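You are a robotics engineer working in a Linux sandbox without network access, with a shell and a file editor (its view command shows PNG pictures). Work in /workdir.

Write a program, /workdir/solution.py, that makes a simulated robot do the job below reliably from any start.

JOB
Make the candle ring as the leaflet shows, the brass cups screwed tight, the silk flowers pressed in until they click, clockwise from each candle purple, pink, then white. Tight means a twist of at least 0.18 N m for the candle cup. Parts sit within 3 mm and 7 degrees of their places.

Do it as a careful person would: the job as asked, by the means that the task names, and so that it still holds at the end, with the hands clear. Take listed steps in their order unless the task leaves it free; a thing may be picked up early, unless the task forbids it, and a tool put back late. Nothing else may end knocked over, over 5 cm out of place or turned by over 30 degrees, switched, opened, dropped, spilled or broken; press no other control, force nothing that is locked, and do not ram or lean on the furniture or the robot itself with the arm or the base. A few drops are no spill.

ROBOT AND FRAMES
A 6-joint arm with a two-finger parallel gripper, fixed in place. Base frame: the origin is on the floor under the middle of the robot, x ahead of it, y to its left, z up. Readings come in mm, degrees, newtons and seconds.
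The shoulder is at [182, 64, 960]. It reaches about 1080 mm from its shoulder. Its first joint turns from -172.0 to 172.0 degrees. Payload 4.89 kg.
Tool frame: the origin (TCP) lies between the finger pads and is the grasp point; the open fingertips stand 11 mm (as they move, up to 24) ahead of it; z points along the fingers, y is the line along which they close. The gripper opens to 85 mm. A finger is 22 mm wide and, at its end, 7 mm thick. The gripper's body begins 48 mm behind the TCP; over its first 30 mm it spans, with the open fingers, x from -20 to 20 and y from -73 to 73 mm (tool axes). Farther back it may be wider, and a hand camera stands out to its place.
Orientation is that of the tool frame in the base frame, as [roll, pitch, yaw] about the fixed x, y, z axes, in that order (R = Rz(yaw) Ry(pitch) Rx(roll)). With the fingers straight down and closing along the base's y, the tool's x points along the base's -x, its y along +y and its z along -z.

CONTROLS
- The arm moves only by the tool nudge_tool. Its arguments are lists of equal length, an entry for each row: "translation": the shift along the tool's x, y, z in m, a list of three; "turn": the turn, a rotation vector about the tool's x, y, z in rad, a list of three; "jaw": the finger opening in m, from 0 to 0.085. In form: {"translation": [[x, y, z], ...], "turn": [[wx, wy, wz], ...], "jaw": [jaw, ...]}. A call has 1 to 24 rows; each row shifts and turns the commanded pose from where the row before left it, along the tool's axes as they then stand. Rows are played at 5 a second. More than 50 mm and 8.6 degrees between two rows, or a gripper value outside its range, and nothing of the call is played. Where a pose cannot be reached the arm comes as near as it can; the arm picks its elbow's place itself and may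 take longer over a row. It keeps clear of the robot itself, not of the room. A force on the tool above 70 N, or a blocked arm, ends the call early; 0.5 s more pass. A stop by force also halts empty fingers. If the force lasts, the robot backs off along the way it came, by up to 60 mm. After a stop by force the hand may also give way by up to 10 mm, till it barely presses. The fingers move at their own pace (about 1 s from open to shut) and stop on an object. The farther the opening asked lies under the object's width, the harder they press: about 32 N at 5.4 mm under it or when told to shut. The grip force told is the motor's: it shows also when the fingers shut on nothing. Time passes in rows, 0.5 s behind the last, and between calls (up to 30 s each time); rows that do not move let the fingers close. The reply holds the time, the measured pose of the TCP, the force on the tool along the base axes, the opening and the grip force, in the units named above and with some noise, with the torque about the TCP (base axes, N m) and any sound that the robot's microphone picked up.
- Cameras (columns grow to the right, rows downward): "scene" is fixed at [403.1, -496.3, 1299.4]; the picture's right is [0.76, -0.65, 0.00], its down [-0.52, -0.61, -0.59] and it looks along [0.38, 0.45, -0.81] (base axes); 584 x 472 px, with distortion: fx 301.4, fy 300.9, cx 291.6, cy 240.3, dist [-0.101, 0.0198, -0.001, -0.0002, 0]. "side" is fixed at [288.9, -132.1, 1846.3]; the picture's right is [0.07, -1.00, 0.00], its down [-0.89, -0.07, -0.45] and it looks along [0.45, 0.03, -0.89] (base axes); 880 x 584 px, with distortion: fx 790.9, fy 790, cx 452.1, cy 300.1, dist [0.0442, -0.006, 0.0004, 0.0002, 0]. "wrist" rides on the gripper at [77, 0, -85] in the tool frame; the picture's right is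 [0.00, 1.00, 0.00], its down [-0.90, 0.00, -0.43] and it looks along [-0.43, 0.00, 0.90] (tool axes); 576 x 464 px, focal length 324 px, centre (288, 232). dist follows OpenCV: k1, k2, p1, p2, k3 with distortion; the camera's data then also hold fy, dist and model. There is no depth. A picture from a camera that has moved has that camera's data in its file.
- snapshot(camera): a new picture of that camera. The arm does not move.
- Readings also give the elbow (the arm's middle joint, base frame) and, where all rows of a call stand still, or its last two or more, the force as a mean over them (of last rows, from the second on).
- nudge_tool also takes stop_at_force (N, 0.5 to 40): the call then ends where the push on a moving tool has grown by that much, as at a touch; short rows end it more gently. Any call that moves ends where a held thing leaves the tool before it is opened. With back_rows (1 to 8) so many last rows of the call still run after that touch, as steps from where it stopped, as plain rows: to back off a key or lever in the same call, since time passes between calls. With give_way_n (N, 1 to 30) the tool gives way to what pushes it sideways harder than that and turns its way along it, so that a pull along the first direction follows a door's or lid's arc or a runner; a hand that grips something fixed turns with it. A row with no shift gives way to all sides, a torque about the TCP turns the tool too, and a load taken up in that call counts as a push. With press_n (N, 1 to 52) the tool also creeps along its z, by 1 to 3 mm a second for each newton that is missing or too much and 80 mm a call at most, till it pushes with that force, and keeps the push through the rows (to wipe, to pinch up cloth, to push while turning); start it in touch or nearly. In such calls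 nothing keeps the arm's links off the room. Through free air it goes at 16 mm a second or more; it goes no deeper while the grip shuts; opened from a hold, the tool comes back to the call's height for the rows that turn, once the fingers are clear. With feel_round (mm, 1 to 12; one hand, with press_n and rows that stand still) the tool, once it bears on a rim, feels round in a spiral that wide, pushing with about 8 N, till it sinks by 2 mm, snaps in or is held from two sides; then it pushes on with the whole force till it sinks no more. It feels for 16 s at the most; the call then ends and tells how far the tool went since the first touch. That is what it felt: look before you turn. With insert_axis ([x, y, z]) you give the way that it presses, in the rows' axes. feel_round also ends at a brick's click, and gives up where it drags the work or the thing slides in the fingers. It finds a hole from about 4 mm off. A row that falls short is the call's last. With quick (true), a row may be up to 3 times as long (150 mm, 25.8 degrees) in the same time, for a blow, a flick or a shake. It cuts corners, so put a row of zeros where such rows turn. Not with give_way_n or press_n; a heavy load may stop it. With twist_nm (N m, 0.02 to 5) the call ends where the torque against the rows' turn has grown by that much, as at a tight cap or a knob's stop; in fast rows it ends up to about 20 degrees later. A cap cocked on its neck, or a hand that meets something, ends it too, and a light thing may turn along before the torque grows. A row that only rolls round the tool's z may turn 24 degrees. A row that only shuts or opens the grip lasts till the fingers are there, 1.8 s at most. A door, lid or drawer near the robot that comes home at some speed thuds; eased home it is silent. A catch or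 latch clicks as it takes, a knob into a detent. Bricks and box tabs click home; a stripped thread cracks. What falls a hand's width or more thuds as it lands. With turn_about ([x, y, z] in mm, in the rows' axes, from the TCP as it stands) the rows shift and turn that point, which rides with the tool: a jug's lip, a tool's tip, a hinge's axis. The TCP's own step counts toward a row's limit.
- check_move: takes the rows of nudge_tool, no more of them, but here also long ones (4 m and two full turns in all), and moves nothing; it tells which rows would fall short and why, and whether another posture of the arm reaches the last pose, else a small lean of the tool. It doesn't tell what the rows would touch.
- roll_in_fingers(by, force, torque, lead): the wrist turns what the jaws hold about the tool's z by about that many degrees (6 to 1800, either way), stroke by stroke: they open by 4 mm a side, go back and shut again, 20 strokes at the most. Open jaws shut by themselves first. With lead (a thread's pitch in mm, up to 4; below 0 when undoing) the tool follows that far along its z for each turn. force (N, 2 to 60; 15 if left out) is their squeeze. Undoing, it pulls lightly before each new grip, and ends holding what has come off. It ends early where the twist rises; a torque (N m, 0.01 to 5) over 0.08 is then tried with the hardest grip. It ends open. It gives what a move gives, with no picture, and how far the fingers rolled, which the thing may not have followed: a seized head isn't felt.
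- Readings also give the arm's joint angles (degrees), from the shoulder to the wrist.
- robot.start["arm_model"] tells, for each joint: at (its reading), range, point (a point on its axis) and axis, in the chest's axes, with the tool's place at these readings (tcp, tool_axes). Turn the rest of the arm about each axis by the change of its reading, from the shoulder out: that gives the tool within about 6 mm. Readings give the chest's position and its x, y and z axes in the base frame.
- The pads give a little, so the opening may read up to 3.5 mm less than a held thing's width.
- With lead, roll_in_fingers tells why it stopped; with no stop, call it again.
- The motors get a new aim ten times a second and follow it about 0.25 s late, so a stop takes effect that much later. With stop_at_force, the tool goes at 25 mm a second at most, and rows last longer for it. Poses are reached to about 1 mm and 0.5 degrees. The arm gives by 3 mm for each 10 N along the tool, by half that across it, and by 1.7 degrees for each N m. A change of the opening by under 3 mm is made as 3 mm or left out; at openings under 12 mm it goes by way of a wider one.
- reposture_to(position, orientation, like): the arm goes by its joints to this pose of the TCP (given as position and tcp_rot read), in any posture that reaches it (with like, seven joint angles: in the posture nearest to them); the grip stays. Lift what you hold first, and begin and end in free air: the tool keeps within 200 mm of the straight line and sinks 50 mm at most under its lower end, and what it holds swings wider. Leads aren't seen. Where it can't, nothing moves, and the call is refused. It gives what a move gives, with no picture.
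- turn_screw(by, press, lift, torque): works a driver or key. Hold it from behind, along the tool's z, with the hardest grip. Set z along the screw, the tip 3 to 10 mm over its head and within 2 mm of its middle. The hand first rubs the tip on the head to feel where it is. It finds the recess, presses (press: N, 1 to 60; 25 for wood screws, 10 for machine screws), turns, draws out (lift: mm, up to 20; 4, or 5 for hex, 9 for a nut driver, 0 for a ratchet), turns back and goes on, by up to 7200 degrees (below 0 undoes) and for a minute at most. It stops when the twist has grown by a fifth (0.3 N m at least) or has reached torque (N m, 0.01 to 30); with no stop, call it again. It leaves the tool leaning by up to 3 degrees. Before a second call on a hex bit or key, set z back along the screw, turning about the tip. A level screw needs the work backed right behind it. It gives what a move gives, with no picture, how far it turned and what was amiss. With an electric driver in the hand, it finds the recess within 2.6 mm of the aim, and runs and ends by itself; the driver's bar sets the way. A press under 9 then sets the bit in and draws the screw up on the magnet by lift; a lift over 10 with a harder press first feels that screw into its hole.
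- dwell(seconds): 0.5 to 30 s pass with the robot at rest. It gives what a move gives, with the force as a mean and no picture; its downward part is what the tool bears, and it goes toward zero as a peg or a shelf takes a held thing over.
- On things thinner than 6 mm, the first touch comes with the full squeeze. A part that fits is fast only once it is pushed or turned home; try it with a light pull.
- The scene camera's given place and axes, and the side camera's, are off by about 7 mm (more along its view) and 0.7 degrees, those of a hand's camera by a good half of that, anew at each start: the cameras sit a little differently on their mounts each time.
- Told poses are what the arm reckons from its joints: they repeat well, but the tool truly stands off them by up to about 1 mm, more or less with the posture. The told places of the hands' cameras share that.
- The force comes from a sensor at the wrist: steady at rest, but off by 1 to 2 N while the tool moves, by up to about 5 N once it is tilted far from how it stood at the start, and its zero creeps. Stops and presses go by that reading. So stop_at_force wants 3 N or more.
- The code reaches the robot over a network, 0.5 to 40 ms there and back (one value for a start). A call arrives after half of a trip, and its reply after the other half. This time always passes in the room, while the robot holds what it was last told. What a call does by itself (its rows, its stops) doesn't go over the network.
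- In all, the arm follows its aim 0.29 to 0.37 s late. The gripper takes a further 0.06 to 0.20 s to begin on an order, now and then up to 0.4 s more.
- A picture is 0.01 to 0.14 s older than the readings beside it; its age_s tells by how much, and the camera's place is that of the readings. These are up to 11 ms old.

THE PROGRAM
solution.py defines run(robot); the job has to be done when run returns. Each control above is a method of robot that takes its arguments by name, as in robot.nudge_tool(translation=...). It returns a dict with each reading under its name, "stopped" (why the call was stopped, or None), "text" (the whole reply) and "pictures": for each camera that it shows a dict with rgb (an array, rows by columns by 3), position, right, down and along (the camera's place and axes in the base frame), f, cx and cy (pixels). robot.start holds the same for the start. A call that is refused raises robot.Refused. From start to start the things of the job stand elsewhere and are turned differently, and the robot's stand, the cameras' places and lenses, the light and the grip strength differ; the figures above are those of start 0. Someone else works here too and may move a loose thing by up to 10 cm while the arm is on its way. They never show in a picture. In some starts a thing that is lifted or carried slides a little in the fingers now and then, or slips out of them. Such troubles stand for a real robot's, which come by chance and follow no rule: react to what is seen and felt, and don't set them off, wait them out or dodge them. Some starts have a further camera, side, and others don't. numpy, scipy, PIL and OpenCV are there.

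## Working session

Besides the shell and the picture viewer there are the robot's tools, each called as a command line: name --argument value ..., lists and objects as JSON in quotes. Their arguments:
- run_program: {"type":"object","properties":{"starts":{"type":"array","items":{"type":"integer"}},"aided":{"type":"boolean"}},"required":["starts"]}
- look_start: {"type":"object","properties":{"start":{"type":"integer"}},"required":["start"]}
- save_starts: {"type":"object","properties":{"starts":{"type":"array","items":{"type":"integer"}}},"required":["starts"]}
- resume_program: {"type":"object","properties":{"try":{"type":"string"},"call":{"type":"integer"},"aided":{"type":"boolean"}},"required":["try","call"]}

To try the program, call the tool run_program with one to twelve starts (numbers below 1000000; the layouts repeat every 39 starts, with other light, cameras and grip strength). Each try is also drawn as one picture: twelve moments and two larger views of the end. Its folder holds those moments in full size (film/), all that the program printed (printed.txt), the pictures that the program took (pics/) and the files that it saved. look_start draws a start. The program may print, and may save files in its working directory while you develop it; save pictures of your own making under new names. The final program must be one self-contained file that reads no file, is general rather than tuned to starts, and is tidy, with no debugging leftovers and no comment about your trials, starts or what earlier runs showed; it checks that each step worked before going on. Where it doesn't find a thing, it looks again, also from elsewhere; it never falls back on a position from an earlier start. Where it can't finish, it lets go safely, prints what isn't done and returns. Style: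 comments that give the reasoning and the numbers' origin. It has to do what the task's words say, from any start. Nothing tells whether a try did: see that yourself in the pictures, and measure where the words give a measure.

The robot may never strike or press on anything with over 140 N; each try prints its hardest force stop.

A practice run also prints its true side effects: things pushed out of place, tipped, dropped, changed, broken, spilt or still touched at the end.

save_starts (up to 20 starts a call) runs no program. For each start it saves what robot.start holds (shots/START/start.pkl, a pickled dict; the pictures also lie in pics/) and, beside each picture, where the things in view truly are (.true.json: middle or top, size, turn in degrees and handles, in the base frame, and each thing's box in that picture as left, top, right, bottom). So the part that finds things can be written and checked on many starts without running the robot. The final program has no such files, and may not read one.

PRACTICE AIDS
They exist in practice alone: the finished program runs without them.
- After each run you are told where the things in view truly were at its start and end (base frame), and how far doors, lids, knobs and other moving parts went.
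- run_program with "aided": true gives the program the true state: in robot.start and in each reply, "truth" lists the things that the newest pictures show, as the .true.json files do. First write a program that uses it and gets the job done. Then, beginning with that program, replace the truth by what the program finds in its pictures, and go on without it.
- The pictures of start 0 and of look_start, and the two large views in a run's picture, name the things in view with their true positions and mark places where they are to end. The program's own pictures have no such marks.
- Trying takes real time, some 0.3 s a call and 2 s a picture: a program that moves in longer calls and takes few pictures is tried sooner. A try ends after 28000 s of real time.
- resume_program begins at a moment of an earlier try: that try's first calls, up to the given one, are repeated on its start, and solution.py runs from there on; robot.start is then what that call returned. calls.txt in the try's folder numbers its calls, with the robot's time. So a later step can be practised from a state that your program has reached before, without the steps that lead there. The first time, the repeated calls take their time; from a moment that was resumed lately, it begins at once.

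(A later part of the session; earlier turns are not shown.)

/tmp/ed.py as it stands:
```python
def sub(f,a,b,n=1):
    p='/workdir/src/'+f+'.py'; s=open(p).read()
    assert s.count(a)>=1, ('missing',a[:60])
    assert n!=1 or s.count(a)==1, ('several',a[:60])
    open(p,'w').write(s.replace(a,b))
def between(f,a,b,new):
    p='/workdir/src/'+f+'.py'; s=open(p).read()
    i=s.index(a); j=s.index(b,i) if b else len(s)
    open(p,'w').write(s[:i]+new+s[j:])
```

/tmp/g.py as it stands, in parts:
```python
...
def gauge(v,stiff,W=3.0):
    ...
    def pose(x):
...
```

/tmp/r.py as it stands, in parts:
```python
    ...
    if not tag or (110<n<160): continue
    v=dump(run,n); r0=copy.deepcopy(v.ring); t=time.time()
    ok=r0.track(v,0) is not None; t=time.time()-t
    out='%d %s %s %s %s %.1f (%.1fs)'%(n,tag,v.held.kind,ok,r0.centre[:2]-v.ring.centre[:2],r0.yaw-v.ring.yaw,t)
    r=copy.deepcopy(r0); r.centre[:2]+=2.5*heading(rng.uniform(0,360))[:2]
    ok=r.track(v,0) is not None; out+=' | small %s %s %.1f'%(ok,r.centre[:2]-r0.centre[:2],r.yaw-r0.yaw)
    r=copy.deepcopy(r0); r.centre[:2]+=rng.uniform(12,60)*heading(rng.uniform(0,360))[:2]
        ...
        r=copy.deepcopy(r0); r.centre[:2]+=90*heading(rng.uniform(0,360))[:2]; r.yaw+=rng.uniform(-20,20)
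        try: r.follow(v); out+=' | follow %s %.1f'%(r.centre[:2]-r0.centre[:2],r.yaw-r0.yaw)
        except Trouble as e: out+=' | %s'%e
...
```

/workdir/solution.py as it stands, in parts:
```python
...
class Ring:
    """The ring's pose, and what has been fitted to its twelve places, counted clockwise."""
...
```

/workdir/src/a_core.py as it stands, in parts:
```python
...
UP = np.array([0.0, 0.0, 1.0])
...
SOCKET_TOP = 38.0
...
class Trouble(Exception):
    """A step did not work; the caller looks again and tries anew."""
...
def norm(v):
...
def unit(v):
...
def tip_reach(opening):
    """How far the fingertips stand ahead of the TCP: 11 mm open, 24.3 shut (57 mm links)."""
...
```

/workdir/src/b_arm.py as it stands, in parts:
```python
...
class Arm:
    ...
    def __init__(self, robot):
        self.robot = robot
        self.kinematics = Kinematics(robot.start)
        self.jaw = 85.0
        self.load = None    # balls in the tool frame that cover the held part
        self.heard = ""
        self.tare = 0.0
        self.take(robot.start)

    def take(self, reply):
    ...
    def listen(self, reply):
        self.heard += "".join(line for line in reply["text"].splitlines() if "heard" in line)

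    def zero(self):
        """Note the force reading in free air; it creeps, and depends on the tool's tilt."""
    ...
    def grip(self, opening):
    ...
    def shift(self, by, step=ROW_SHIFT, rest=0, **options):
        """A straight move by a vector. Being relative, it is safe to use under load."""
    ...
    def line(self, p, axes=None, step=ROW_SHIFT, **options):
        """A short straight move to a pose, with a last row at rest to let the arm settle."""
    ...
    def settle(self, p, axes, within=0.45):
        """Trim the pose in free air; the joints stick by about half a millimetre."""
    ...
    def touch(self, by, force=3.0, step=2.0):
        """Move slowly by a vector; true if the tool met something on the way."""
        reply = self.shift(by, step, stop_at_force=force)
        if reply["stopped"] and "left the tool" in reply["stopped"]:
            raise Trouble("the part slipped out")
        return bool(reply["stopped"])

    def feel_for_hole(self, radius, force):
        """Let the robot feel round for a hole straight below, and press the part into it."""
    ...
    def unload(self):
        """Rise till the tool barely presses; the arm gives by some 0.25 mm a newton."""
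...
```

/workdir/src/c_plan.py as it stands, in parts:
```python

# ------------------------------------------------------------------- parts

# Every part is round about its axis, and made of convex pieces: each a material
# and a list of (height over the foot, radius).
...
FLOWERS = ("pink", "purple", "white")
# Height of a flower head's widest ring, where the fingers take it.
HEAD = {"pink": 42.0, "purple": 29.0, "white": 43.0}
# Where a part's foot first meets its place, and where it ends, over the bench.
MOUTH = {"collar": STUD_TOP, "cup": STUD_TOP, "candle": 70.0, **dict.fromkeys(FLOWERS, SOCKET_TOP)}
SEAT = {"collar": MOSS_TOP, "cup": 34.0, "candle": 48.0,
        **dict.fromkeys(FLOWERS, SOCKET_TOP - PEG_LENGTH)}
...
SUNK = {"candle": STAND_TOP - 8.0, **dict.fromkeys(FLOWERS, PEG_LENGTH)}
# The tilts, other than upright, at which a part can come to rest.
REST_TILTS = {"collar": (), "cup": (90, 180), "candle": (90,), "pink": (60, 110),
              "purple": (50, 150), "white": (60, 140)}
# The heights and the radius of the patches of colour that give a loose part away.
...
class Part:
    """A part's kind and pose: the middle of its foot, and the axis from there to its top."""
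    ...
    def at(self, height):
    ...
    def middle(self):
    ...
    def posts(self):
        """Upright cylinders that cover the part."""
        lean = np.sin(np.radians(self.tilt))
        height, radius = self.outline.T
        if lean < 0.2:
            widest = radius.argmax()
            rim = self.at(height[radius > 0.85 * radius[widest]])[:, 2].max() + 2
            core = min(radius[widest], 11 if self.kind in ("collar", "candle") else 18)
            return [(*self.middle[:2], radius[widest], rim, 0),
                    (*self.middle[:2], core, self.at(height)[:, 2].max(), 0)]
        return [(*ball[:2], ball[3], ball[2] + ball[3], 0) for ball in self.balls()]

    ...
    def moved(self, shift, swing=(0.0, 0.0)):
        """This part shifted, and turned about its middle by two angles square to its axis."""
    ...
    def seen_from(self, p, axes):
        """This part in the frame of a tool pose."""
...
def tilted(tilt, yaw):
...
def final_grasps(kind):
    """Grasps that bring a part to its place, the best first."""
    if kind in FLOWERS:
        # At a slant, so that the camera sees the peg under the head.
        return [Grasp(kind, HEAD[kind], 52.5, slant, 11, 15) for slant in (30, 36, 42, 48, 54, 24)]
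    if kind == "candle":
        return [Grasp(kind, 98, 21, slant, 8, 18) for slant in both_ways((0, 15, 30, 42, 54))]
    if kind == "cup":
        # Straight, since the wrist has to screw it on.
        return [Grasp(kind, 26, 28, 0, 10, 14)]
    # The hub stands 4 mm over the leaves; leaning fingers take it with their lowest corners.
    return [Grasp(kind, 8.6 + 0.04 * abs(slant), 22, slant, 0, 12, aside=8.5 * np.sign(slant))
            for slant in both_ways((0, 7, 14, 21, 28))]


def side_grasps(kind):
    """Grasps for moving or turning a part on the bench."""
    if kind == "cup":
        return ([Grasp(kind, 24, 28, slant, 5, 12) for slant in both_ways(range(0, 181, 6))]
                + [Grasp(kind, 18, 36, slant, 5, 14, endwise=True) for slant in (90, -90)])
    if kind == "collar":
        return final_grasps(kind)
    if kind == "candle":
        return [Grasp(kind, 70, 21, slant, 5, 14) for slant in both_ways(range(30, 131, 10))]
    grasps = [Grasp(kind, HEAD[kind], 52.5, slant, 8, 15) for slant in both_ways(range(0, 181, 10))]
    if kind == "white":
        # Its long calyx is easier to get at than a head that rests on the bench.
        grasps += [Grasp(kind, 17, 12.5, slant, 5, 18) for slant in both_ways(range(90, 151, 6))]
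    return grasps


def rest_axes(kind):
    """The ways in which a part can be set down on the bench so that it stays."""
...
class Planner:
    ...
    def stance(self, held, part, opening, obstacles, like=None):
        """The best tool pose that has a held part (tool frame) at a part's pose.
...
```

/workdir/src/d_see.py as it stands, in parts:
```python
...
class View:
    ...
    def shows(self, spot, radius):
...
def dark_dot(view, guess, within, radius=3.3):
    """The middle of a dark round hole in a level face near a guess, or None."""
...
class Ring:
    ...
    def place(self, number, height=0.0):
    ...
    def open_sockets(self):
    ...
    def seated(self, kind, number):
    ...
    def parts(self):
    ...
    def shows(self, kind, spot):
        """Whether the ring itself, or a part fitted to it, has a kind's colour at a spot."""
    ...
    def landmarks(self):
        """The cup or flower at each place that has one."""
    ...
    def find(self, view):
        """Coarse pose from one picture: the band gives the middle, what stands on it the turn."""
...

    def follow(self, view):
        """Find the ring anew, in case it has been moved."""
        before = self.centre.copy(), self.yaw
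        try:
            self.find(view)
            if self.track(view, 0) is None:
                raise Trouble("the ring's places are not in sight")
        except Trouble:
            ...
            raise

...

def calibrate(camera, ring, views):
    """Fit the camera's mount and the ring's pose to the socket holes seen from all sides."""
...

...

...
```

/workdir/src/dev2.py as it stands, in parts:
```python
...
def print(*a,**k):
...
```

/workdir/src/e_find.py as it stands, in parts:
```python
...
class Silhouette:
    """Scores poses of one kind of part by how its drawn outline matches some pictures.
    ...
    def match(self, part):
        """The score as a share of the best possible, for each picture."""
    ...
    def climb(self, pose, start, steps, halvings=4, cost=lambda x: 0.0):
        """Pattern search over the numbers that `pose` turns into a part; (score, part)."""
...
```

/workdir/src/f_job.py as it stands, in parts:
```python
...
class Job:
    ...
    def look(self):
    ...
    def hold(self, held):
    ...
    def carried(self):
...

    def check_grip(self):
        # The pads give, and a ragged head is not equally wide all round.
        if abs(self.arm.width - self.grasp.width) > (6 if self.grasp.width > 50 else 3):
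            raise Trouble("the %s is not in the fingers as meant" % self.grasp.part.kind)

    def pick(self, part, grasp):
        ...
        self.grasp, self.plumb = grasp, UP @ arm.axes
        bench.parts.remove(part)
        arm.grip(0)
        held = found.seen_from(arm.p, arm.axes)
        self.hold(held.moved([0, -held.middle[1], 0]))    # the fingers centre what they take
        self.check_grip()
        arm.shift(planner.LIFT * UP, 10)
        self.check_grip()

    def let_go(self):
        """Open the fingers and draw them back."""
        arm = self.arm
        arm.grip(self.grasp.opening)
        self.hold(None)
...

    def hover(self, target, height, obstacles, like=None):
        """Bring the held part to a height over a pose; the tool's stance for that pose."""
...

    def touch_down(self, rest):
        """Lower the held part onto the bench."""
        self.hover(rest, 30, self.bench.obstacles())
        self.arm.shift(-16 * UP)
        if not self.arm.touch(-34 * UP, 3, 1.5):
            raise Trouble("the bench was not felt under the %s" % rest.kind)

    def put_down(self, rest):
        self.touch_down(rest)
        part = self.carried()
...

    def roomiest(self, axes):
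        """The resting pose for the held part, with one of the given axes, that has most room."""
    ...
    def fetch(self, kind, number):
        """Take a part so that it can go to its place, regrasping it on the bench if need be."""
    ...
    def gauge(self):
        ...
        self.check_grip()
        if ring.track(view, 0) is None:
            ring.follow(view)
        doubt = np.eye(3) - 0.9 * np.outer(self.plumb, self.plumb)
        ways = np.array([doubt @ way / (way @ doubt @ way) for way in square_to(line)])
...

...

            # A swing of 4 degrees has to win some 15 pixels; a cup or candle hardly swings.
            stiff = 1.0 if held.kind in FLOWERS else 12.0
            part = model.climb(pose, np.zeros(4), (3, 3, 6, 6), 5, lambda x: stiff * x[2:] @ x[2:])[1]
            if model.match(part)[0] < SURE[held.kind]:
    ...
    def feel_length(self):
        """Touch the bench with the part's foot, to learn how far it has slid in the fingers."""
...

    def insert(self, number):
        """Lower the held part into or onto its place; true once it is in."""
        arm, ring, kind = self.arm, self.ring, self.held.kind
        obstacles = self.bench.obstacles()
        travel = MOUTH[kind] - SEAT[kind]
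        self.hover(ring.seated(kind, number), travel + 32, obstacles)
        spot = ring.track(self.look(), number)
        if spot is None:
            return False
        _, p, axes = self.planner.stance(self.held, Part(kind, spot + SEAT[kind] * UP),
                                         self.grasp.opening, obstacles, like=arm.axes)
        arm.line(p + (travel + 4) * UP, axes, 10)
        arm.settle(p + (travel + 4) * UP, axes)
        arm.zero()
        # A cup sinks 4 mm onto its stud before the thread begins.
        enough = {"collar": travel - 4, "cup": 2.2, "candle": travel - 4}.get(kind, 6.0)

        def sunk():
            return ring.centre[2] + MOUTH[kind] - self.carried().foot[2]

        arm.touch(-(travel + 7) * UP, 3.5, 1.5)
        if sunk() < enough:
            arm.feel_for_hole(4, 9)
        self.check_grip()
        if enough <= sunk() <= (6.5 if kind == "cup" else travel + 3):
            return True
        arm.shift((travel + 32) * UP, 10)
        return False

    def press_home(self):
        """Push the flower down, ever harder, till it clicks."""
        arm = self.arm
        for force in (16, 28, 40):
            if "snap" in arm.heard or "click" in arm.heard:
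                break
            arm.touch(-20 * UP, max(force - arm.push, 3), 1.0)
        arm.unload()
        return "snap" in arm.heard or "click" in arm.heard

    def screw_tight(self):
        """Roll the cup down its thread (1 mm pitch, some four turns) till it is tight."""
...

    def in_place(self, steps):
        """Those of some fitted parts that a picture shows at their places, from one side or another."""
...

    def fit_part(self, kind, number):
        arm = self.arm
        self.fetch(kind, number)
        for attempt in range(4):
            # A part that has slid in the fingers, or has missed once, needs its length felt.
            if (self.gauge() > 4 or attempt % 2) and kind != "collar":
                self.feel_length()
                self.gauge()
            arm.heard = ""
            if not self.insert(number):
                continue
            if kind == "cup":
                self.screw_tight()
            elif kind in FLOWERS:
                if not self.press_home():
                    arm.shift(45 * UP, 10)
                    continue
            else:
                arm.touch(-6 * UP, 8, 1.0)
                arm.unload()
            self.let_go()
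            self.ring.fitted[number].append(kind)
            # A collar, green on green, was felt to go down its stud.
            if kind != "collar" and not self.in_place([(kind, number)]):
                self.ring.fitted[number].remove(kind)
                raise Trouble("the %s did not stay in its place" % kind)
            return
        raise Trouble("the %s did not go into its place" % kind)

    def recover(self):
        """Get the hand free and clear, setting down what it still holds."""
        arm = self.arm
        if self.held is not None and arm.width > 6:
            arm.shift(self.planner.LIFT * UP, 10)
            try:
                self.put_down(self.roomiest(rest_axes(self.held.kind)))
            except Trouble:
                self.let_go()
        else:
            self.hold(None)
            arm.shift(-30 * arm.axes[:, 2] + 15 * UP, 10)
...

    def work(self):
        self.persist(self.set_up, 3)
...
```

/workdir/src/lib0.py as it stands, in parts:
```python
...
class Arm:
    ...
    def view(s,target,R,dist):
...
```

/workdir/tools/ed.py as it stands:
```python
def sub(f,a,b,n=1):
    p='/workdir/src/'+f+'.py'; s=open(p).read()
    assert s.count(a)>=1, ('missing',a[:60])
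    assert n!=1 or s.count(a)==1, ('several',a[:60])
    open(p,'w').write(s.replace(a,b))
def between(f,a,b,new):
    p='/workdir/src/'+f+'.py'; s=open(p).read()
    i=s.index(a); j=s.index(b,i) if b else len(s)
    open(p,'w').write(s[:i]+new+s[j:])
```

View /workdir/v/a.png

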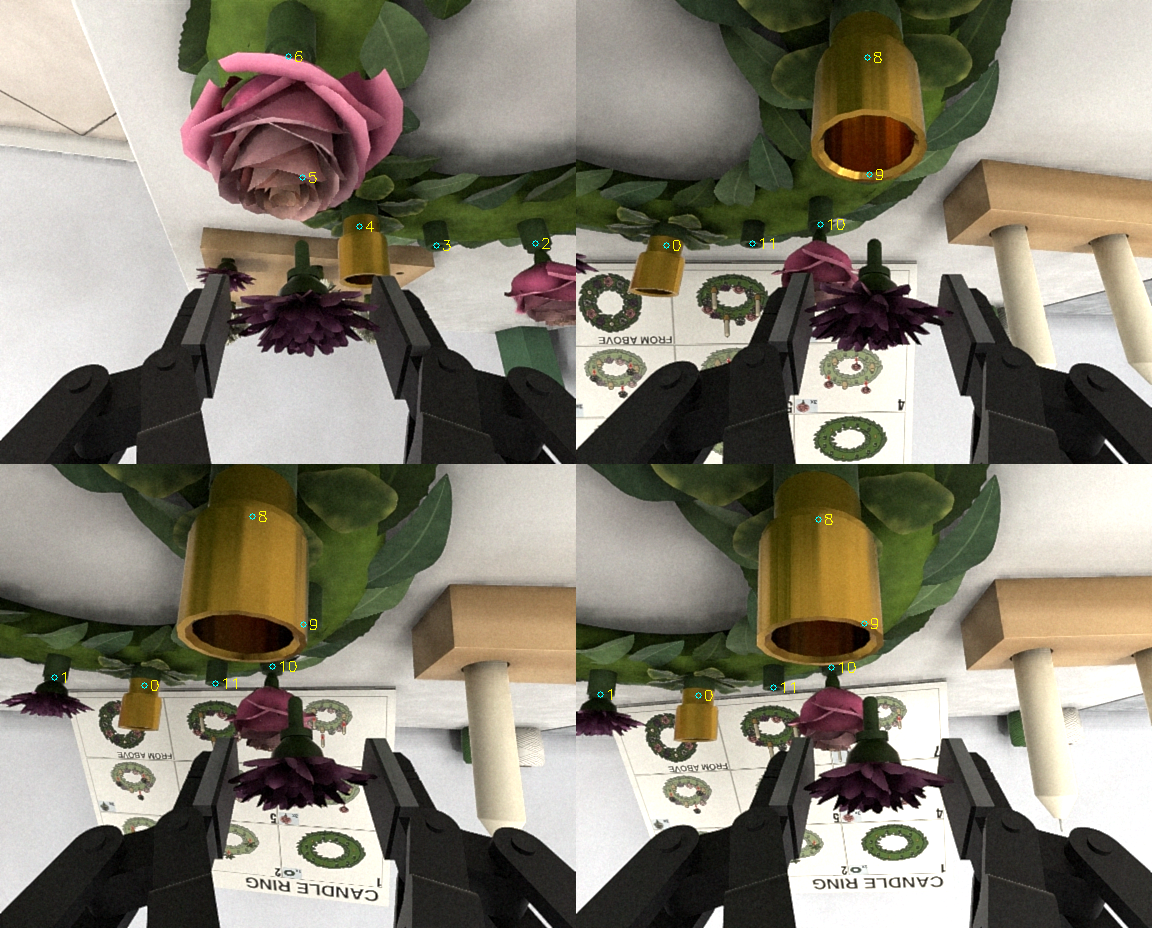

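```bash
cd /workdir && cat > /tmp/e1.py <<'E'
exec(open('/workdir/tools/ed.py').read())
between('d_see','    def follow(self, view):','def calibrate(','''    def follow(self, view, *screens):
        """Find the ring anew, in case it has been moved."""
        before = self.centre.copy(), self.yaw
        try:
            self.find(view)
            if not self.track(view, *screens):
                raise Trouble("the ring's places are not in sight")
        except Trouble:
            self.centre, self.yaw = before
            raise

    def dots(self, view, within):
        found = {k: dark_dot(view, self.place(k, self.DOT), within) for k in self.open_sockets()}
        return {k: dot for k, dot in found.items() if dot is not None}

    def in_view(self, view, number, height, screens):
        """Whether a picture shows a place, past the fingers, its neighbours and other screens."""
        point = self.place(number, height)
        others = [part for part in self.parts() if part.kind != "collar"
                  and norm((part.foot - point)[:2]) > 1]
        beam = np.linspace(point, view.eye, 40)[:, None]
        return view.shows(point, 8) and not any(
            np.any(norm(beam - balls[:, :3]) < balls[:, 3])
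            for balls in (part.balls() for part in others + list(screens)))

    def shift_onto(self, marks, eye):
        """Move the pose onto measured places, each (spot, its error); those that then agree.

        A picture tells nothing along its lines of sight, so there the old pose counts:
        between two looks the ring creeps by a millimetre or two.
        """
        before = np.r_[self.centre[:2], self.yaw]

        def misses(pose):
            self.centre[:2], self.yaw = pose[:2], pose[2]
            off = [np.cross(np.r_[(self.place(k) - spot)[:2], 0], unit(spot - eye)) / error
                   for k, (spot, error) in marks.items()]
            return np.r_[np.ravel(off), (pose - before) / [2.0, 2.0, 1.0]]

        off = misses(least_squares(misses, before, loss="soft_l1").x)
        return [k for k, miss in zip(marks, off[:-3].reshape(-1, 3)) if norm(miss) < 3]

    def track(self, view, *screens):
        """Trim the pose by the holes, cups and flowers in a picture; false if they are not there."""
        expected = [k for k in self.open_sockets() if self.in_view(view, k, self.DOT, screens)]
        marks = {k: (dot, 0.4) for k, dot in self.dots(view, 5.0).items() if k in expected}
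        for k, part in self.landmarks().items() if len(marks) < 4 else ():
            if self.in_view(view, k, part.middle[2] - self.centre[2], screens):
                expected.append(k)
                model = Silhouette(part.kind, [view], self.centre[2] + SOCKET_TOP)
                found = model.climb(lambda x: part.moved([*x, 0]), (0, 0), (2, 2), 3)[1]
                if model.match(found)[0] > 0.3 and norm(found.foot - part.foot) < 8:
                    marks[k] = (found.middle, 0.6 if part.kind == "cup" else 1.5)
        before = self.centre.copy(), self.yaw
        if len(self.shift_onto(marks, view.eye)) >= 0.45 * len(expected):
            return True
        self.centre, self.yaw = before
        return False


''')
E
python /tmp/e1.py && sed -i 's/r0.track(v,0) is not None/r0.track(v,H)/; s/r.track(v,0) is not None/r.track(v,H)/g; s/r.follow(v)/r.follow(v,H)/; s/v=dump(run,n); r0/v=dump(run,n); H=v.held.carried_to(v.p,v.axes); r0/' /tmp/r.py && python /tmp/r.py 013_start2 | tail -36; python /tmp/r.py 012_start0 | grep -E "False|FALSE|ring"
```

```text
34 gauge cup True [0.2 0.3] 0.0 (0.0s) | small True [-0.  0.] -0.0 | follow [ 0.1 -0.1] -0.0
35 insert cup True [-0.   0.2] 0.0 (0.0s) | small True [-0.3 -0.4] 0.2
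43 gauge cup True [-0.  -0.1] -0.1 (0.0s) | small True [ 0.1 -0. ] -0.0 | follow [-0. -0.] 0.0
44 insert cup True [ 0.2 -0.3] 0.2 (0.0s) | small True [0. 0.] -0.0 | FALSE
55 gauge cup True [-0.2  0. ] -0.1 (0.0s) | small True [-0.1 -0. ] 0.0 | follow [ 0. -0.] 0.0
56 insert cup True [-0.  -0.4] 0.0 (0.0s) | small True [-0. -0.] 0.0
61 gauge pink True [-0.4 -0.8] 0.1 (0.0s) | small True [ 0.  -0.1] -0.0 | follow [ 0.  -0.1] -0.0
62 insert pink True [-0. -0.] 0.2 (0.1s) | small True [0. 0.] 0.0
67 gauge pink True [ 0.2 -0.3] -0.2 (0.0s) | small True [-0. -0.] -0.0 | follow [-0.  0.] 0.0
68 insert pink True [-0.3 -0.4] -0.2 (0.0s) | small True [ 0.1 -0.1] -0.1
73 gauge pink True [0.1 0.3] 0.0 (0.0s) | small True [-0.1  0.1] 0.0 | follow [-0.1  0. ] 0.0
74 insert pink True [ 0.3 -0.1] -0.1 (0.0s) | small True [ 0.1 -0. ] 0.1
79 gauge purple True [-0.  -0.5] -0.1 (0.1s) | small True [-0.1 -0. ] 0.0 | follow [-0.2  0. ] 0.0
80 insert purple True [-0.6 -0.2] -0.2 (0.1s) | small True [ 0.1 -0. ] -0.1
85 gauge purple True [-0.3  0.6] 0.7 (0.1s) | small True [ 0. -0.] 0.0 | follow [-0.  0.] 0.0
86 insert purple True [ 0.4 -0.9] 0.1 (0.1s) | small True [ 0.3 -0.7] 0.0
92 gauge purple True [-0.5  1.5] 0.3 (0.1s) | small True [-0.2  0.2] 0.1 | follow [-0.3  0.1] 0.1
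93 insert purple True [-1.  -0.3] 0.1 (0.1s) | small True [ 0.2 -0. ] -0.1
104 gauge purple True [0.3 0.2] 0.0 (0.1s) | small True [0.1 0. ] 0.0 | follow [ 0.1 -0.1] -0.0
105 insert purple True [ 0.1 -0.3] 0.1 (0.1s) | small True [-0.1  0.1] -0.1
162 gauge purple True [-0.1 -0.2] 0.1 (0.1s) | small True [0.1 0. ] -0.0 | follow [0.  0.1] -0.0
163 insert purple True [-0.9  0.1] -0.0 (0.1s) | small True [-0.6  0.7] 0.3
164 gauge purple True [-1.1  0.2] 0.1 (0.1s) | small True [-0.1 -0.1] 0.0 | follow [-0. -0.] 0.0
165 gauge purple True [-0.4 -0.3] 0.1 (0.1s) | small True [-0.1  0. ] -0.1 | follow [-0.1  0. ] -0.0
166 insert purple True [-0.7  0.6] 0.2 (0.1s) | small True [ 0.4 -0.1] 0.0
172 gauge white True [-0.   0.2] -0.0 (0.1s) | small True [-0.  -0.2] 0.0 | follow [-0.  -0.1] 0.0
173 insert white True [-0.3  0.3] 0.3 (0.0s) | small True [-0.1 -0.1] 0.0
178 gauge white True [-1.2 -0.6] -0.1 (0.1s) | small True [-0.   0.1] 0.0 | follow [-0.   0.1] -0.0
179 insert white True [-0.6 -0.5] -0.3 (0.0s) | small True [-0.2 -0.1] -0.0
184 gauge white True [1.5 1.3] 0.8 (0.1s) | small True [-0.   0.1] -0.1 | follow [0.  0.1] -0.1
185 insert white True [-1.2  0.9] 0.4 (0.1s) | small True [-0.1  0.3] -0.0
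190 gauge candle True [0.3 1.3] -0.6 (0.1s) | small True [ 0.  -0.1] 0.0 | follow [-0.1  0. ] -0.0
191 insert candle True [ 0.1 -0.4] -0.5 (0.1s) | small True [-0.1  0.3] 0.1
196 gauge candle True [-0.  -0.3] 0.2 (0.1s) | small True [0.3 0.1] 0.1 | follow [-0.  -0.3] 0.0
197 gauge candle True [0.5 1.1] -0.0 (0.1s) | small True [-0.   0.1] -0.1 | follow [-0.2  0.1] -0.1
208 gauge candle True [-2.   1.1] -0.5 (0.1s) | small True [-0.   0.1] -0.1 | follow [-0.3 -0.2] 0.0
59 insert cup True [-0.5 -0.5] 0.1 (0.0s) | small True [ 0.2 -0.1] -0.0 | FALSE
73 insert cup True [0.1 0.6] 0.1 (0.0s) | small True [ 0.1 -0.1] 0.0 | FALSE
```

```bash
cd /workdir && cat > /tmp/e1.py <<'E'
exec(open('/workdir/tools/ed.py').read())
# ---- arm
sub('b_arm','''        self.heard = ""
''','''        self.clicked = False
''')
sub('b_arm','''        self.heard += "".join(line for line in reply["text"].splitlines() if "heard" in line)
''','''        heard = "".join(line for line in reply["text"].splitlines() if line.startswith("heard"))
        self.clicked |= "snap" in heard or "click" in heard
''')
sub('b_arm','''        reply = self.shift(by, step, stop_at_force=force)
        if reply["stopped"] and "left the tool" in reply["stopped"]:
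            raise Trouble("the part slipped out")
        return bool(reply["stopped"])
''','''        return bool(self.shift(by, step, stop_at_force=force)["stopped"])
''')
# ---- parts
sub('c_plan','''"pink": (60, 110),
              "purple": (50, 150), "white": (60, 140)}''','''"pink": (60, 110),
              "purple": (54, 150), "white": (58, 140)}''')
sub('c_plan','''# The tilts, other than upright, at which a part can come to rest.''','''# The tilts, other than upright, at which a part can come to rest; a flower lies on its peg
# and the rim of its head, or on its head.''')
sub('c_plan','''HEAD = {"pink": 42.0, "purple": 29.0, "white": 43.0}
''','''HEAD = {"pink": 42.0, "purple": 29.0, "white": 43.0}
HEAD_WIDTH = 52.5
WICK = 7.0
''')
sub('c_plan','HEAD[kind], 52.5,','HEAD[kind], HEAD_WIDTH,',2)
between('c_plan','        if lean < 0.2:','        return [(*ball[:2]','''        if lean < 0.2:
            widest = HEAD_WIDTH / 2 if self.kind in FLOWERS else radius.max()
            rim = self.at(height[radius > 0.85 * radius.max()])[:, 2].max() + 2
            core = min(widest, 11 if self.kind in ("collar", "candle") else 18)
            top = self.at(height)[:, 2].max() + WICK * (self.kind == "candle")
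            return [(*self.middle[:2], widest, rim, 0), (*self.middle[:2], core, top, 0)]
''')
between('c_plan','    if kind == "collar":\n        return [UP]','\n\n# ------------','''    standing = [] if kind in FLOWERS else [UP]
    return standing + [tilted(tilt, yaw) for tilt in REST_TILTS[kind][:1] for yaw in range(0, 360, 30)]
''')
# ---- job
sub('f_job','''    def check_grip(self):
        # The pads give, and a ragged head is not equally wide all round.
        if abs(self.arm.width - self.grasp.width) > (6 if self.grasp.width > 50 else 3):
            raise''','''    def grip_fits(self):
        # The pads give, and a ragged head is not equally wide all round.
        return abs(self.arm.width - self.grasp.width) < (6 if self.grasp.width > 40 else 3)

    def check_grip(self):
        if not self.grip_fits():
            raise''')
between('f_job','        bench.parts.remove(part)\n','    def let_go','''        arm.grip(0)
        if not self.grip_fits():
            self.let_go()
            raise Trouble("the fingers did not close on the %s" % part.kind)
        bench.parts.remove(part)
        held = found.seen_from(arm.p, arm.axes)
        self.hold(held.moved([0, -held.middle[1], 0]))    # the fingers centre what they take
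        arm.shift(planner.LIFT * UP, 10)
        self.check_grip()

''')
between('f_job','    def touch_down(self, rest):','    def put_down','''    def touch_down(self, rest):
        """Lower the held part onto the bench, allowing for its having slid in the fingers."""
        self.hover(rest, 30, self.bench.obstacles())
        felt = self.arm.touch(-48 * UP, 3, 2.0)
        self.check_grip()
        if not felt:
            raise Trouble("the bench was not felt under the %s" % rest.kind)

''')
sub('f_job','''        if ring.track(view, 0) is None:
            ring.follow(view)
''','''        if not ring.track(view, self.carried()):
            ring.follow(view, self.carried())
''')
sub('f_job','''            # A swing of 4 degrees has to win some 15 pixels; a cup or candle hardly swings.
            stiff = 1.0 if held.kind in FLOWERS else 12.0
''','''            # A swing of 2 degrees has to win 20 pixels; a cup or candle swings even less.
            stiff = 5.0 if held.kind in FLOWERS else 12.0
''')
between('f_job','    def insert(self, number):','    def in_place','''    def insert(self, number):
        """Lower the held part into or onto its place; true once it is in."""
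        arm, ring, kind = self.arm, self.ring, self.held.kind
        obstacles = self.bench.obstacles()
        travel = MOUTH[kind] - SEAT[kind]
        self.hover(ring.seated(kind, number), travel + 32, obstacles)
        if not ring.track(self.look(), self.carried()):
            return False
        seat = ring.seated(kind, number)
        _, p, axes = self.planner.stance(self.held, seat, self.grasp.opening, obstacles, like=arm.axes)
        arm.line(p + (travel + 10) * UP, axes, 10)
        arm.settle(p + (travel + 10) * UP, axes)
        arm.zero()
        arm.clicked = False
        # How far the foot has to sink: a cup sinks 4 mm onto its stud before the thread
        # begins, and a peg that is 6 mm deep stays up by itself.
        least, most = ((2.2, 6.5) if kind == "cup" else
                       (6.0 if kind in FLOWERS else travel - 4, travel + 3))

        def sunk():
            return ring.centre[2] + MOUTH[kind] - self.carried().foot[2]

        arm.touch(-(travel + 13) * UP, 3.5, 1.5)
        self.check_grip()
        if kind in FLOWERS and not arm.clicked:
            arm.feel_for_hole(3, 15)
        elif kind not in FLOWERS and sunk() < least:
            arm.feel_for_hole(4, 9)
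        if kind in FLOWERS and arm.clicked:
            return True
        self.check_grip()
        # A peg that has gone far aside has slid down the outside of its socket.
        aside = kind in FLOWERS and norm((self.carried().foot - seat.foot)[:2]) > 4.5
        if least <= sunk() <= most and not aside:
            return True
        arm.shift((travel + 32) * UP, 10)
        return False

    def press_home(self, flower):
        """Press on a flower that stands in its socket, ever harder, till it clicks.

        Shut fingertips on its top leave it free to right itself, which a grip does not.
        """
        arm, obstacles = self.arm, self.bench.obstacles()
        obstacles.posts += flower.moved(8 * UP).posts()
        under_tips = Part(flower.kind, [0, 0, tip_reach(0) + flower.length + 16], -UP)
        _, p, axes = self.planner.stance(under_tips, flower, 0.0, obstacles)
        arm.jaw = 0.0
        arm.travel(p, axes, obstacles)
        arm.settle(p, axes)
        for force in (15, 28, 40):
            # The arm gives by 0.3 mm a newton.
            depth = arm.p[2] - p[2] + 19 + 0.3 * force
            if arm.clicked or not arm.touch(-depth * UP, force, 1.0):
                break
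        arm.shift(40 * UP, 10)
        if not arm.clicked:
            raise Trouble("the %s flower did not click" % flower.kind)

    def screw_tight(self):
        """Roll the cup down its thread (1 mm pitch, four turns); false if it had to come off again."""
        arm, rolled = self.arm, 0.0
        for _ in range(4):
            # 0.25 N m leaves a margin over the 0.18 asked for.
            reply = arm.take(self.robot.roll_in_fingers(by=900, force=25, torque=0.25, lead=1.0))
            rolled += reply["fingers rolled"]
            if "rose to the torque" in (reply["stopped"] or ""):
                if rolled > 540:
                    return True
                # It has bound long before the thread's end, so it sits cocked.
                arm.take(self.robot.roll_in_fingers(by=-rolled - 360, force=40, lead=-1.0))
                break
        arm.grip(0)
        arm.shift(self.planner.LIFT * UP, 5)
        return False

''')
between('f_job','    def fit_part(self, kind, number):','    def work(self):','''    def fit_part(self, kind, number):
        """One step of the leaflet. A cup proves itself by its torque, a flower by its click,
        a collar by sinking down its stud, and a candle by standing in a picture."""
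        arm = self.arm
        self.fetch(kind, number)
        for attempt in range(4):
            # A part that has slid in the fingers, or has missed once, needs its length felt.
            if (self.gauge() > 4 or attempt % 2) and kind != "collar":
                self.feel_length()
                self.gauge()
            if self.insert(number) and (kind != "cup" or self.screw_tight()):
                break
        else:
            raise Trouble("the %s did not go into its place" % kind)
        if kind in ("collar", "candle"):
            arm.touch(-6 * UP, 8, 1.0)
        arm.unload()
        self.let_go()
        if kind in FLOWERS and not arm.clicked:
            self.press_home(self.ring.seated(kind, number))
        self.ring.fitted[number].append(kind)
        if kind == "candle" and not self.in_place([(kind, number)]):
            self.ring.fitted[number].remove(kind)
            raise Trouble("the candle did not stay in its cup")

    def recover(self):
        """Get the hand free and clear, setting down what it still holds."""
        arm = self.arm
        if self.held is None or arm.grip(0) < 4:
            self.hold(None)
            arm.shift(-30 * arm.axes[:, 2] + 15 * UP, 10)
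            return
        self.grasp.width, self.grasp.opening = arm.width, arm.width + 14
        arm.shift(self.planner.LIFT * UP, 10)
        try:
            self.touch_down(self.roomiest(rest_axes(self.held.kind)))
        except Trouble:
            if self.grip_fits():
                arm.touch((self.bench.level - arm.p[2]) * UP, 3, 4.0)
        self.let_go()

    def persist(self, step, tries, prepare=None):
        """Do a step, getting clear and preparing anew each time that it has failed."""
        for attempt in range(tries):
            try:
                if attempt:
                    self.recover()
                if attempt and prepare:
                    prepare()
                return step()
            except (Trouble, self.robot.Refused) as trouble:
                print("Looking again: %s." % trouble)
        self.recover()
        raise Trouble("a step failed %d times" % tries)

''')
E
python /tmp/e1.py && sed -n '/^def rest_axes/,/^Stance/p' src/c_plan.py && grep -n "heard" src/*.py | grep -v "^src/e[0-9]" ; grep -m3 -o "heard: [a-z ,]*" runs/013_start2/log.txt; cat build.sh
```

```text
def rest_axes(kind):
    """The ways in which a part can be set down on the bench so that it stays."""
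    standing = [] if kind in FLOWERS else [UP]
    return standing + [tilted(tilt, yaw) for tilt in REST_TILTS[kind][:1] for yaw in range(0, 360, 30)]


# ---------------------------------------------------------------- planning

Stance = namedtuple("Stance", "room p axes")    # a tool pose and its clearance
src/b_arm.py:30:        heard = "".join(line for line in reply["text"].splitlines() if line.startswith("heard"))
src/b_arm.py:31:        self.clicked |= "snap" in heard or "click" in heard
src/dev2.py:59:    if _J and ('rolled' in reply['text'] or 'heard' in reply['text'] or (reply['stopped'] and 'as much as was asked' not in reply['stopped'])): print('   reply',_arm(self))
heard: snap
heard: snap
heard: snap
#!/bin/bash
# ./build.sh [extra files...]  -> solution.py
cd /workdir; cat src/a_core.py src/b_arm.py src/c_plan.py src/d_see.py src/e_find.py src/f_job.py "$@" > solution.py; python -c "import ast;ast.parse(open('solution.py').read())"
```

```bash
cd /workdir
cp /tmp/r.py tools/rtest.py; cp /tmp/r2.py tools/rshow.py; ./build.sh src/dev2.py && python -m pyflakes solution.py 2>/dev/null | head
```

```text
(no output)
```

run_program --starts '[39,46,50,62]'

```text
start 39: the program ran to its end; ended at 1503 s after 714 calls; force stops 0; side effects: none; picture: runs/014_start39/film.png
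truly, at the start (base frame, mm): moss ring middle [755.0, -55.0, 761.0], turned 87.0 degrees; leaf collar middle [616.0, 171.0, 746.0], turned 169.0 degrees; dinner candle middle [793.0, 340.0, 811.0], turned -90.0 degrees; leaf collar middle [884.0, 347.0, 746.0], turned -77.0 degrees; dinner candle middle [793.0, 260.0, 811.0], turned -90.0 degrees; leaf collar middle [652.0, 323.0, 746.0], turned 60.0 degrees; dinner candle middle [793.0, 180.0, 811.0], turned -90.0 degrees; candle cup middle [990.0, 226.0, 754.0], turned -76.0 degrees; candle cup middle [963.0, 295.0, 754.0], turned -157.0 degrees; candle cup middle [707.0, 212.0, 754.0], turned 4.0 degrees; silk chrysanthemum middle [622.0, -272.0, 767.0], turned -90.0 degrees; silk chrysanthemum middle [704.0, -354.0, 767.0], turned -90.0 degrees; silk chrysanthemum middle [786.0, -436.0, 767.0], turned -90.0 degrees; silk rose middle [585.0, -402.0, 771.0], turned -72.0 degrees; silk rose middle [773.0, -541.0, 771.0], turned -58.0 degrees; silk rose middle [914.0, -323.0, 771.0], turned 151.0 degrees
truly, at the end (base frame, mm): moss ring middle [754.0, -53.0, 761.0], turned 87.0 degrees; leaf collar middle [820.0, 44.0, 768.0], turned 155.0 degrees; dinner candle middle [641.0, -46.0, 851.0], turned -105.0 degrees; leaf collar middle [641.0, -45.0, 768.0], turned -85.0 degrees; dinner candle middle [807.0, -156.0, 851.0], turned -139.0 degrees; leaf collar middle [807.0, -155.0, 768.0], turned 72.0 degrees; dinner candle middle [819.0, 44.0, 851.0], turned -105.0 degrees; candle cup middle [641.0, -46.0, 792.0], turned -176.0 degrees; candle cup middle [807.0, -155.0, 792.0], turned -88.0 degrees; candle cup middle [819.0, 43.0, 792.0], turned -81.0 degrees; silk chrysanthemum middle [859.0, 0.0, 785.0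], turned -101.0 degrees; silk chrysanthemum middle [750.0, -168.0, 785.0], turned -150.0 degrees; silk chrysanthemum middle [659.0, 10.0, 785.0], turned 85.0 degrees; silk rose middle [871.0, -58.0, 795.0], turned 25.0 degrees; silk rose middle [693.0, -150.0, 795.0], turned -96.0 degrees; silk rose middle [704.0, 49.0, 795.0], turned -150.0 degrees
Looking again: a move was cut short: stopped in row 7: the held thing left the tool; the commanded pose is now the measured one.
Looking again: a move was cut short: stopped in row 13: the held thing left the tool; the commanded pose is now the measured one.
The candle ring is complete.

start 46: the program ran to its end; ended at 1592 s after 773 calls; force stops 0; side effects: none; picture: runs/014_start46/film.png
truly, at the start (base frame, mm): moss ring middle [798.0, 40.0, 761.0], turned -88.0 degrees; leaf collar middle [678.0, 250.0, 746.0], turned -90.0 degrees; dinner candle middle [843.0, 440.0, 811.0], turned -90.0 degrees; leaf collar middle [682.0, 355.0, 746.0], turned 64.0 degrees; dinner candle middle [843.0, 360.0, 811.0], turned -90.0 degrees; leaf collar middle [946.0, 412.0, 746.0], turned -177.0 degrees; dinner candle middle [843.0, 280.0, 811.0], turned -90.0 degrees; candle cup middle [653.0, 498.0, 754.0], turned -139.0 degrees; candle cup middle [777.0, 350.0, 754.0], turned 152.0 degrees; candle cup middle [1034.0, 274.0, 754.0], turned -65.0 degrees; silk chrysanthemum middle [653.0, -177.0, 767.0], turned -92.0 degrees; silk chrysanthemum middle [733.0, -261.0, 767.0], turned -92.0 degrees; silk chrysanthemum middle [895.0, -343.0, 761.0], turned 120.0 degrees; silk rose middle [651.0, -260.0, 777.0], turned -92.0 degrees; silk rose middle [841.0, -458.0, 771.0], turned 39.0 degrees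; silk rose middle [942.0, -255.0, 771.0], turned -71.0 degrees
truly, at the end (base frame, mm): moss ring middle [795.0, 41.0, 761.0], turned -88.0 degrees; leaf collar middle [909.0, 46.0, 768.0], turned -90.0 degrees; dinner candle middle [732.0, 137.0, 851.0], turned -145.0 degrees; leaf collar middle [741.0, -62.0, 768.0], turned 42.0 degrees; dinner candle middle [740.0, -61.0, 851.0], turned -143.0 degrees; leaf collar middle [732.0, 137.0, 768.0], turned 169.0 degrees; dinner candle middle [909.0, 46.0, 851.0], turned -113.0 degrees; candle cup middle [909.0, 46.0, 792.0], turned -160.0 degrees; candle cup middle [741.0, -61.0, 792.0], turned -163.0 degrees; candle cup middle [732.0, 138.0, 792.0], turned 136.0 degrees; silk chrysanthemum middle [696.0, -22.0, 785.0], turned 92.0 degrees; silk chrysanthemum middle [790.0, 155.0, 785.0], turned -167.0 degrees; silk chrysanthemum middle [896.0, -12.0, 785.0], turned -22.0 degrees; silk rose middle [857.0, -56.0, 795.0], turned -51.0 degrees; silk rose middle [679.0, 37.0, 795.0], turned 33.0 degrees; silk rose middle [848.0, 144.0, 795.0], turned -14.0 degrees
Looking again: the fingers did not close on the collar.
Looking again: the cup is not where it was.
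Looking again: no room to take the cup.
Looking again: the cup is not where it was.
The candle ring is complete.

start 50: the program ran to its end; ended at 1395 s after 630 calls; force stops 0; side effects: none; picture: runs/014_start50/film.png
truly, at the start (base frame, mm): moss ring middle [739.0, -161.0, 761.0], turned -94.0 degrees; leaf collar middle [613.0, 59.0, 746.0], turned -83.0 degrees; dinner candle middle [782.0, 246.0, 811.0], turned -85.0 degrees; leaf collar middle [751.0, 380.0, 746.0], turned 159.0 degrees; dinner candle middle [789.0, 166.0, 811.0], turned -85.0 degrees; leaf collar middle [680.0, 269.0, 746.0], turned -76.0 degrees; dinner candle middle [796.0, 86.0, 811.0], turned -85.0 degrees; candle cup middle [705.0, 79.0, 758.0], turned -93.0 degrees; candle cup middle [939.0, 150.0, 754.0], turned 2.0 degrees; candle cup middle [647.0, 369.0, 754.0], turned -17.0 degrees; silk chrysanthemum middle [865.0, -393.0, 761.0], turned 155.0 degrees; silk chrysanthemum middle [703.0, -455.0, 767.0], turned -90.0 degrees; silk chrysanthemum middle [785.0, -537.0, 767.0], turned -90.0 degrees; silk rose middle [622.0, -456.0, 777.0], turned -90.0 degrees; silk rose middle [704.0, -538.0, 777.0], turned -90.0 degrees; silk rose middle [979.0, -524.0, 771.0], turned 24.0 degrees
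truly, at the end (base frame, mm): moss ring middle [736.0, -159.0, 761.0], turned -94.0 degrees; leaf collar middle [850.0, -166.0, 768.0], turned -135.0 degrees; dinner candle middle [684.0, -56.0, 851.0], turned -93.0 degrees; leaf collar middle [685.0, -57.0, 768.0], turned 113.0 degrees; dinner candle middle [671.0, -255.0, 851.0], turned -122.0 degrees; leaf collar middle [672.0, -255.0, 768.0], turned -135.0 degrees; dinner candle middle [850.0, -167.0, 851.0], turned -107.0 degrees; candle cup middle [850.0, -166.0, 792.0], turned -157.0 degrees; candle cup middle [684.0, -56.0, 792.0], turned 67.0 degrees; candle cup middle [672.0, -255.0, 792.0], turned -136.0 degrees; silk chrysanthemum middle [831.0, -224.0, 785.0], turned 153.0 degrees; silk chrysanthemum middle [632.0, -211.0, 785.0], turned 145.0 degrees; silk chrysanthemum middle [743.0, -44.0, 785.0], turned -75.0 degrees; silk rose middle [787.0, -263.0, 795.0], turned -133.0 degrees; silk rose middle [622.0, -152.0, 795.0], turned -31.0 degrees; silk rose middle [798.0, -62.0, 795.0], turned 92.0 degrees
The candle ring is complete.

start 62: the program ran to its end; ended at 1554 s after 730 calls; force stops 0; side effects: none; picture: runs/014_start62/film.png
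truly, at the start (base frame, mm): moss ring middle [792.0, -90.0, 761.0], turned 0.0 degrees; leaf collar middle [663.0, 296.0, 746.0], turned 175.0 degrees; dinner candle middle [845.0, 313.0, 811.0], turned -90.0 degrees; leaf collar middle [645.0, 161.0, 746.0], turned 62.0 degrees; dinner candle middle [845.0, 233.0, 811.0], turned -90.0 degrees; leaf collar middle [1016.0, 161.0, 746.0], turned 29.0 degrees; dinner candle middle [845.0, 153.0, 811.0], turned -90.0 degrees; candle cup middle [805.0, 430.0, 754.0], turned 167.0 degrees; candle cup middle [736.0, 258.0, 754.0], turned -82.0 degrees; candle cup middle [725.0, 380.0, 754.0], turned 14.0 degrees; silk chrysanthemum middle [664.0, -337.0, 767.0], turned -88.0 degrees; silk chrysanthemum middle [623.0, -539.0, 761.0], turned 164.0 degrees; silk chrysanthemum middle [956.0, -438.0, 761.0], turned -25.0 degrees; silk rose middle [668.0, -421.0, 777.0], turned -88.0 degrees; silk rose middle [883.0, -589.0, 771.0], turned 2.0 degrees; silk rose middle [829.0, -333.0, 777.0], turned -88.0 degrees
truly, at the end (base frame, mm): moss ring middle [790.0, -89.0, 761.0], turned 0.0 degrees; leaf collar middle [691.0, -148.0, 768.0], turned 129.0 degrees; dinner candle middle [789.0, 24.0, 851.0], turned -127.0 degrees; leaf collar middle [891.0, -147.0, 768.0], turned 23.0 degrees; dinner candle middle [691.0, -148.0, 851.0], turned -143.0 degrees; leaf collar middle [790.0, 24.0, 768.0], turned -18.0 degrees; dinner candle middle [891.0, -148.0, 851.0], turned -98.0 degrees; candle cup middle [790.0, 24.0, 792.0], turned -1.0 degrees; candle cup middle [890.0, -148.0, 792.0], turned -170.0 degrees; candle cup middle [691.0, -148.0, 792.0], turned -148.0 degrees; silk chrysanthemum middle [848.0, 10.0, 785.0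], turned -53.0 degrees; silk chrysanthemum middle [849.0, -190.0, 785.0], turned -175.0 degrees; silk chrysanthemum middle [675.0, -92.0, 785.0], turned 125.0 degrees; silk rose middle [791.0, -207.0, 795.0], turned -137.0 degrees; silk rose middle [891.0, -32.0, 795.0], turned -43.0 degrees; silk rose middle [692.0, -33.0, 795.0], turned -31.0 degrees
Looking again: the collar is not where it was.
Looking again: the white is not in the fingers as meant.
Looking again: the fingers did not close on the white.
The candle ring is complete.
```

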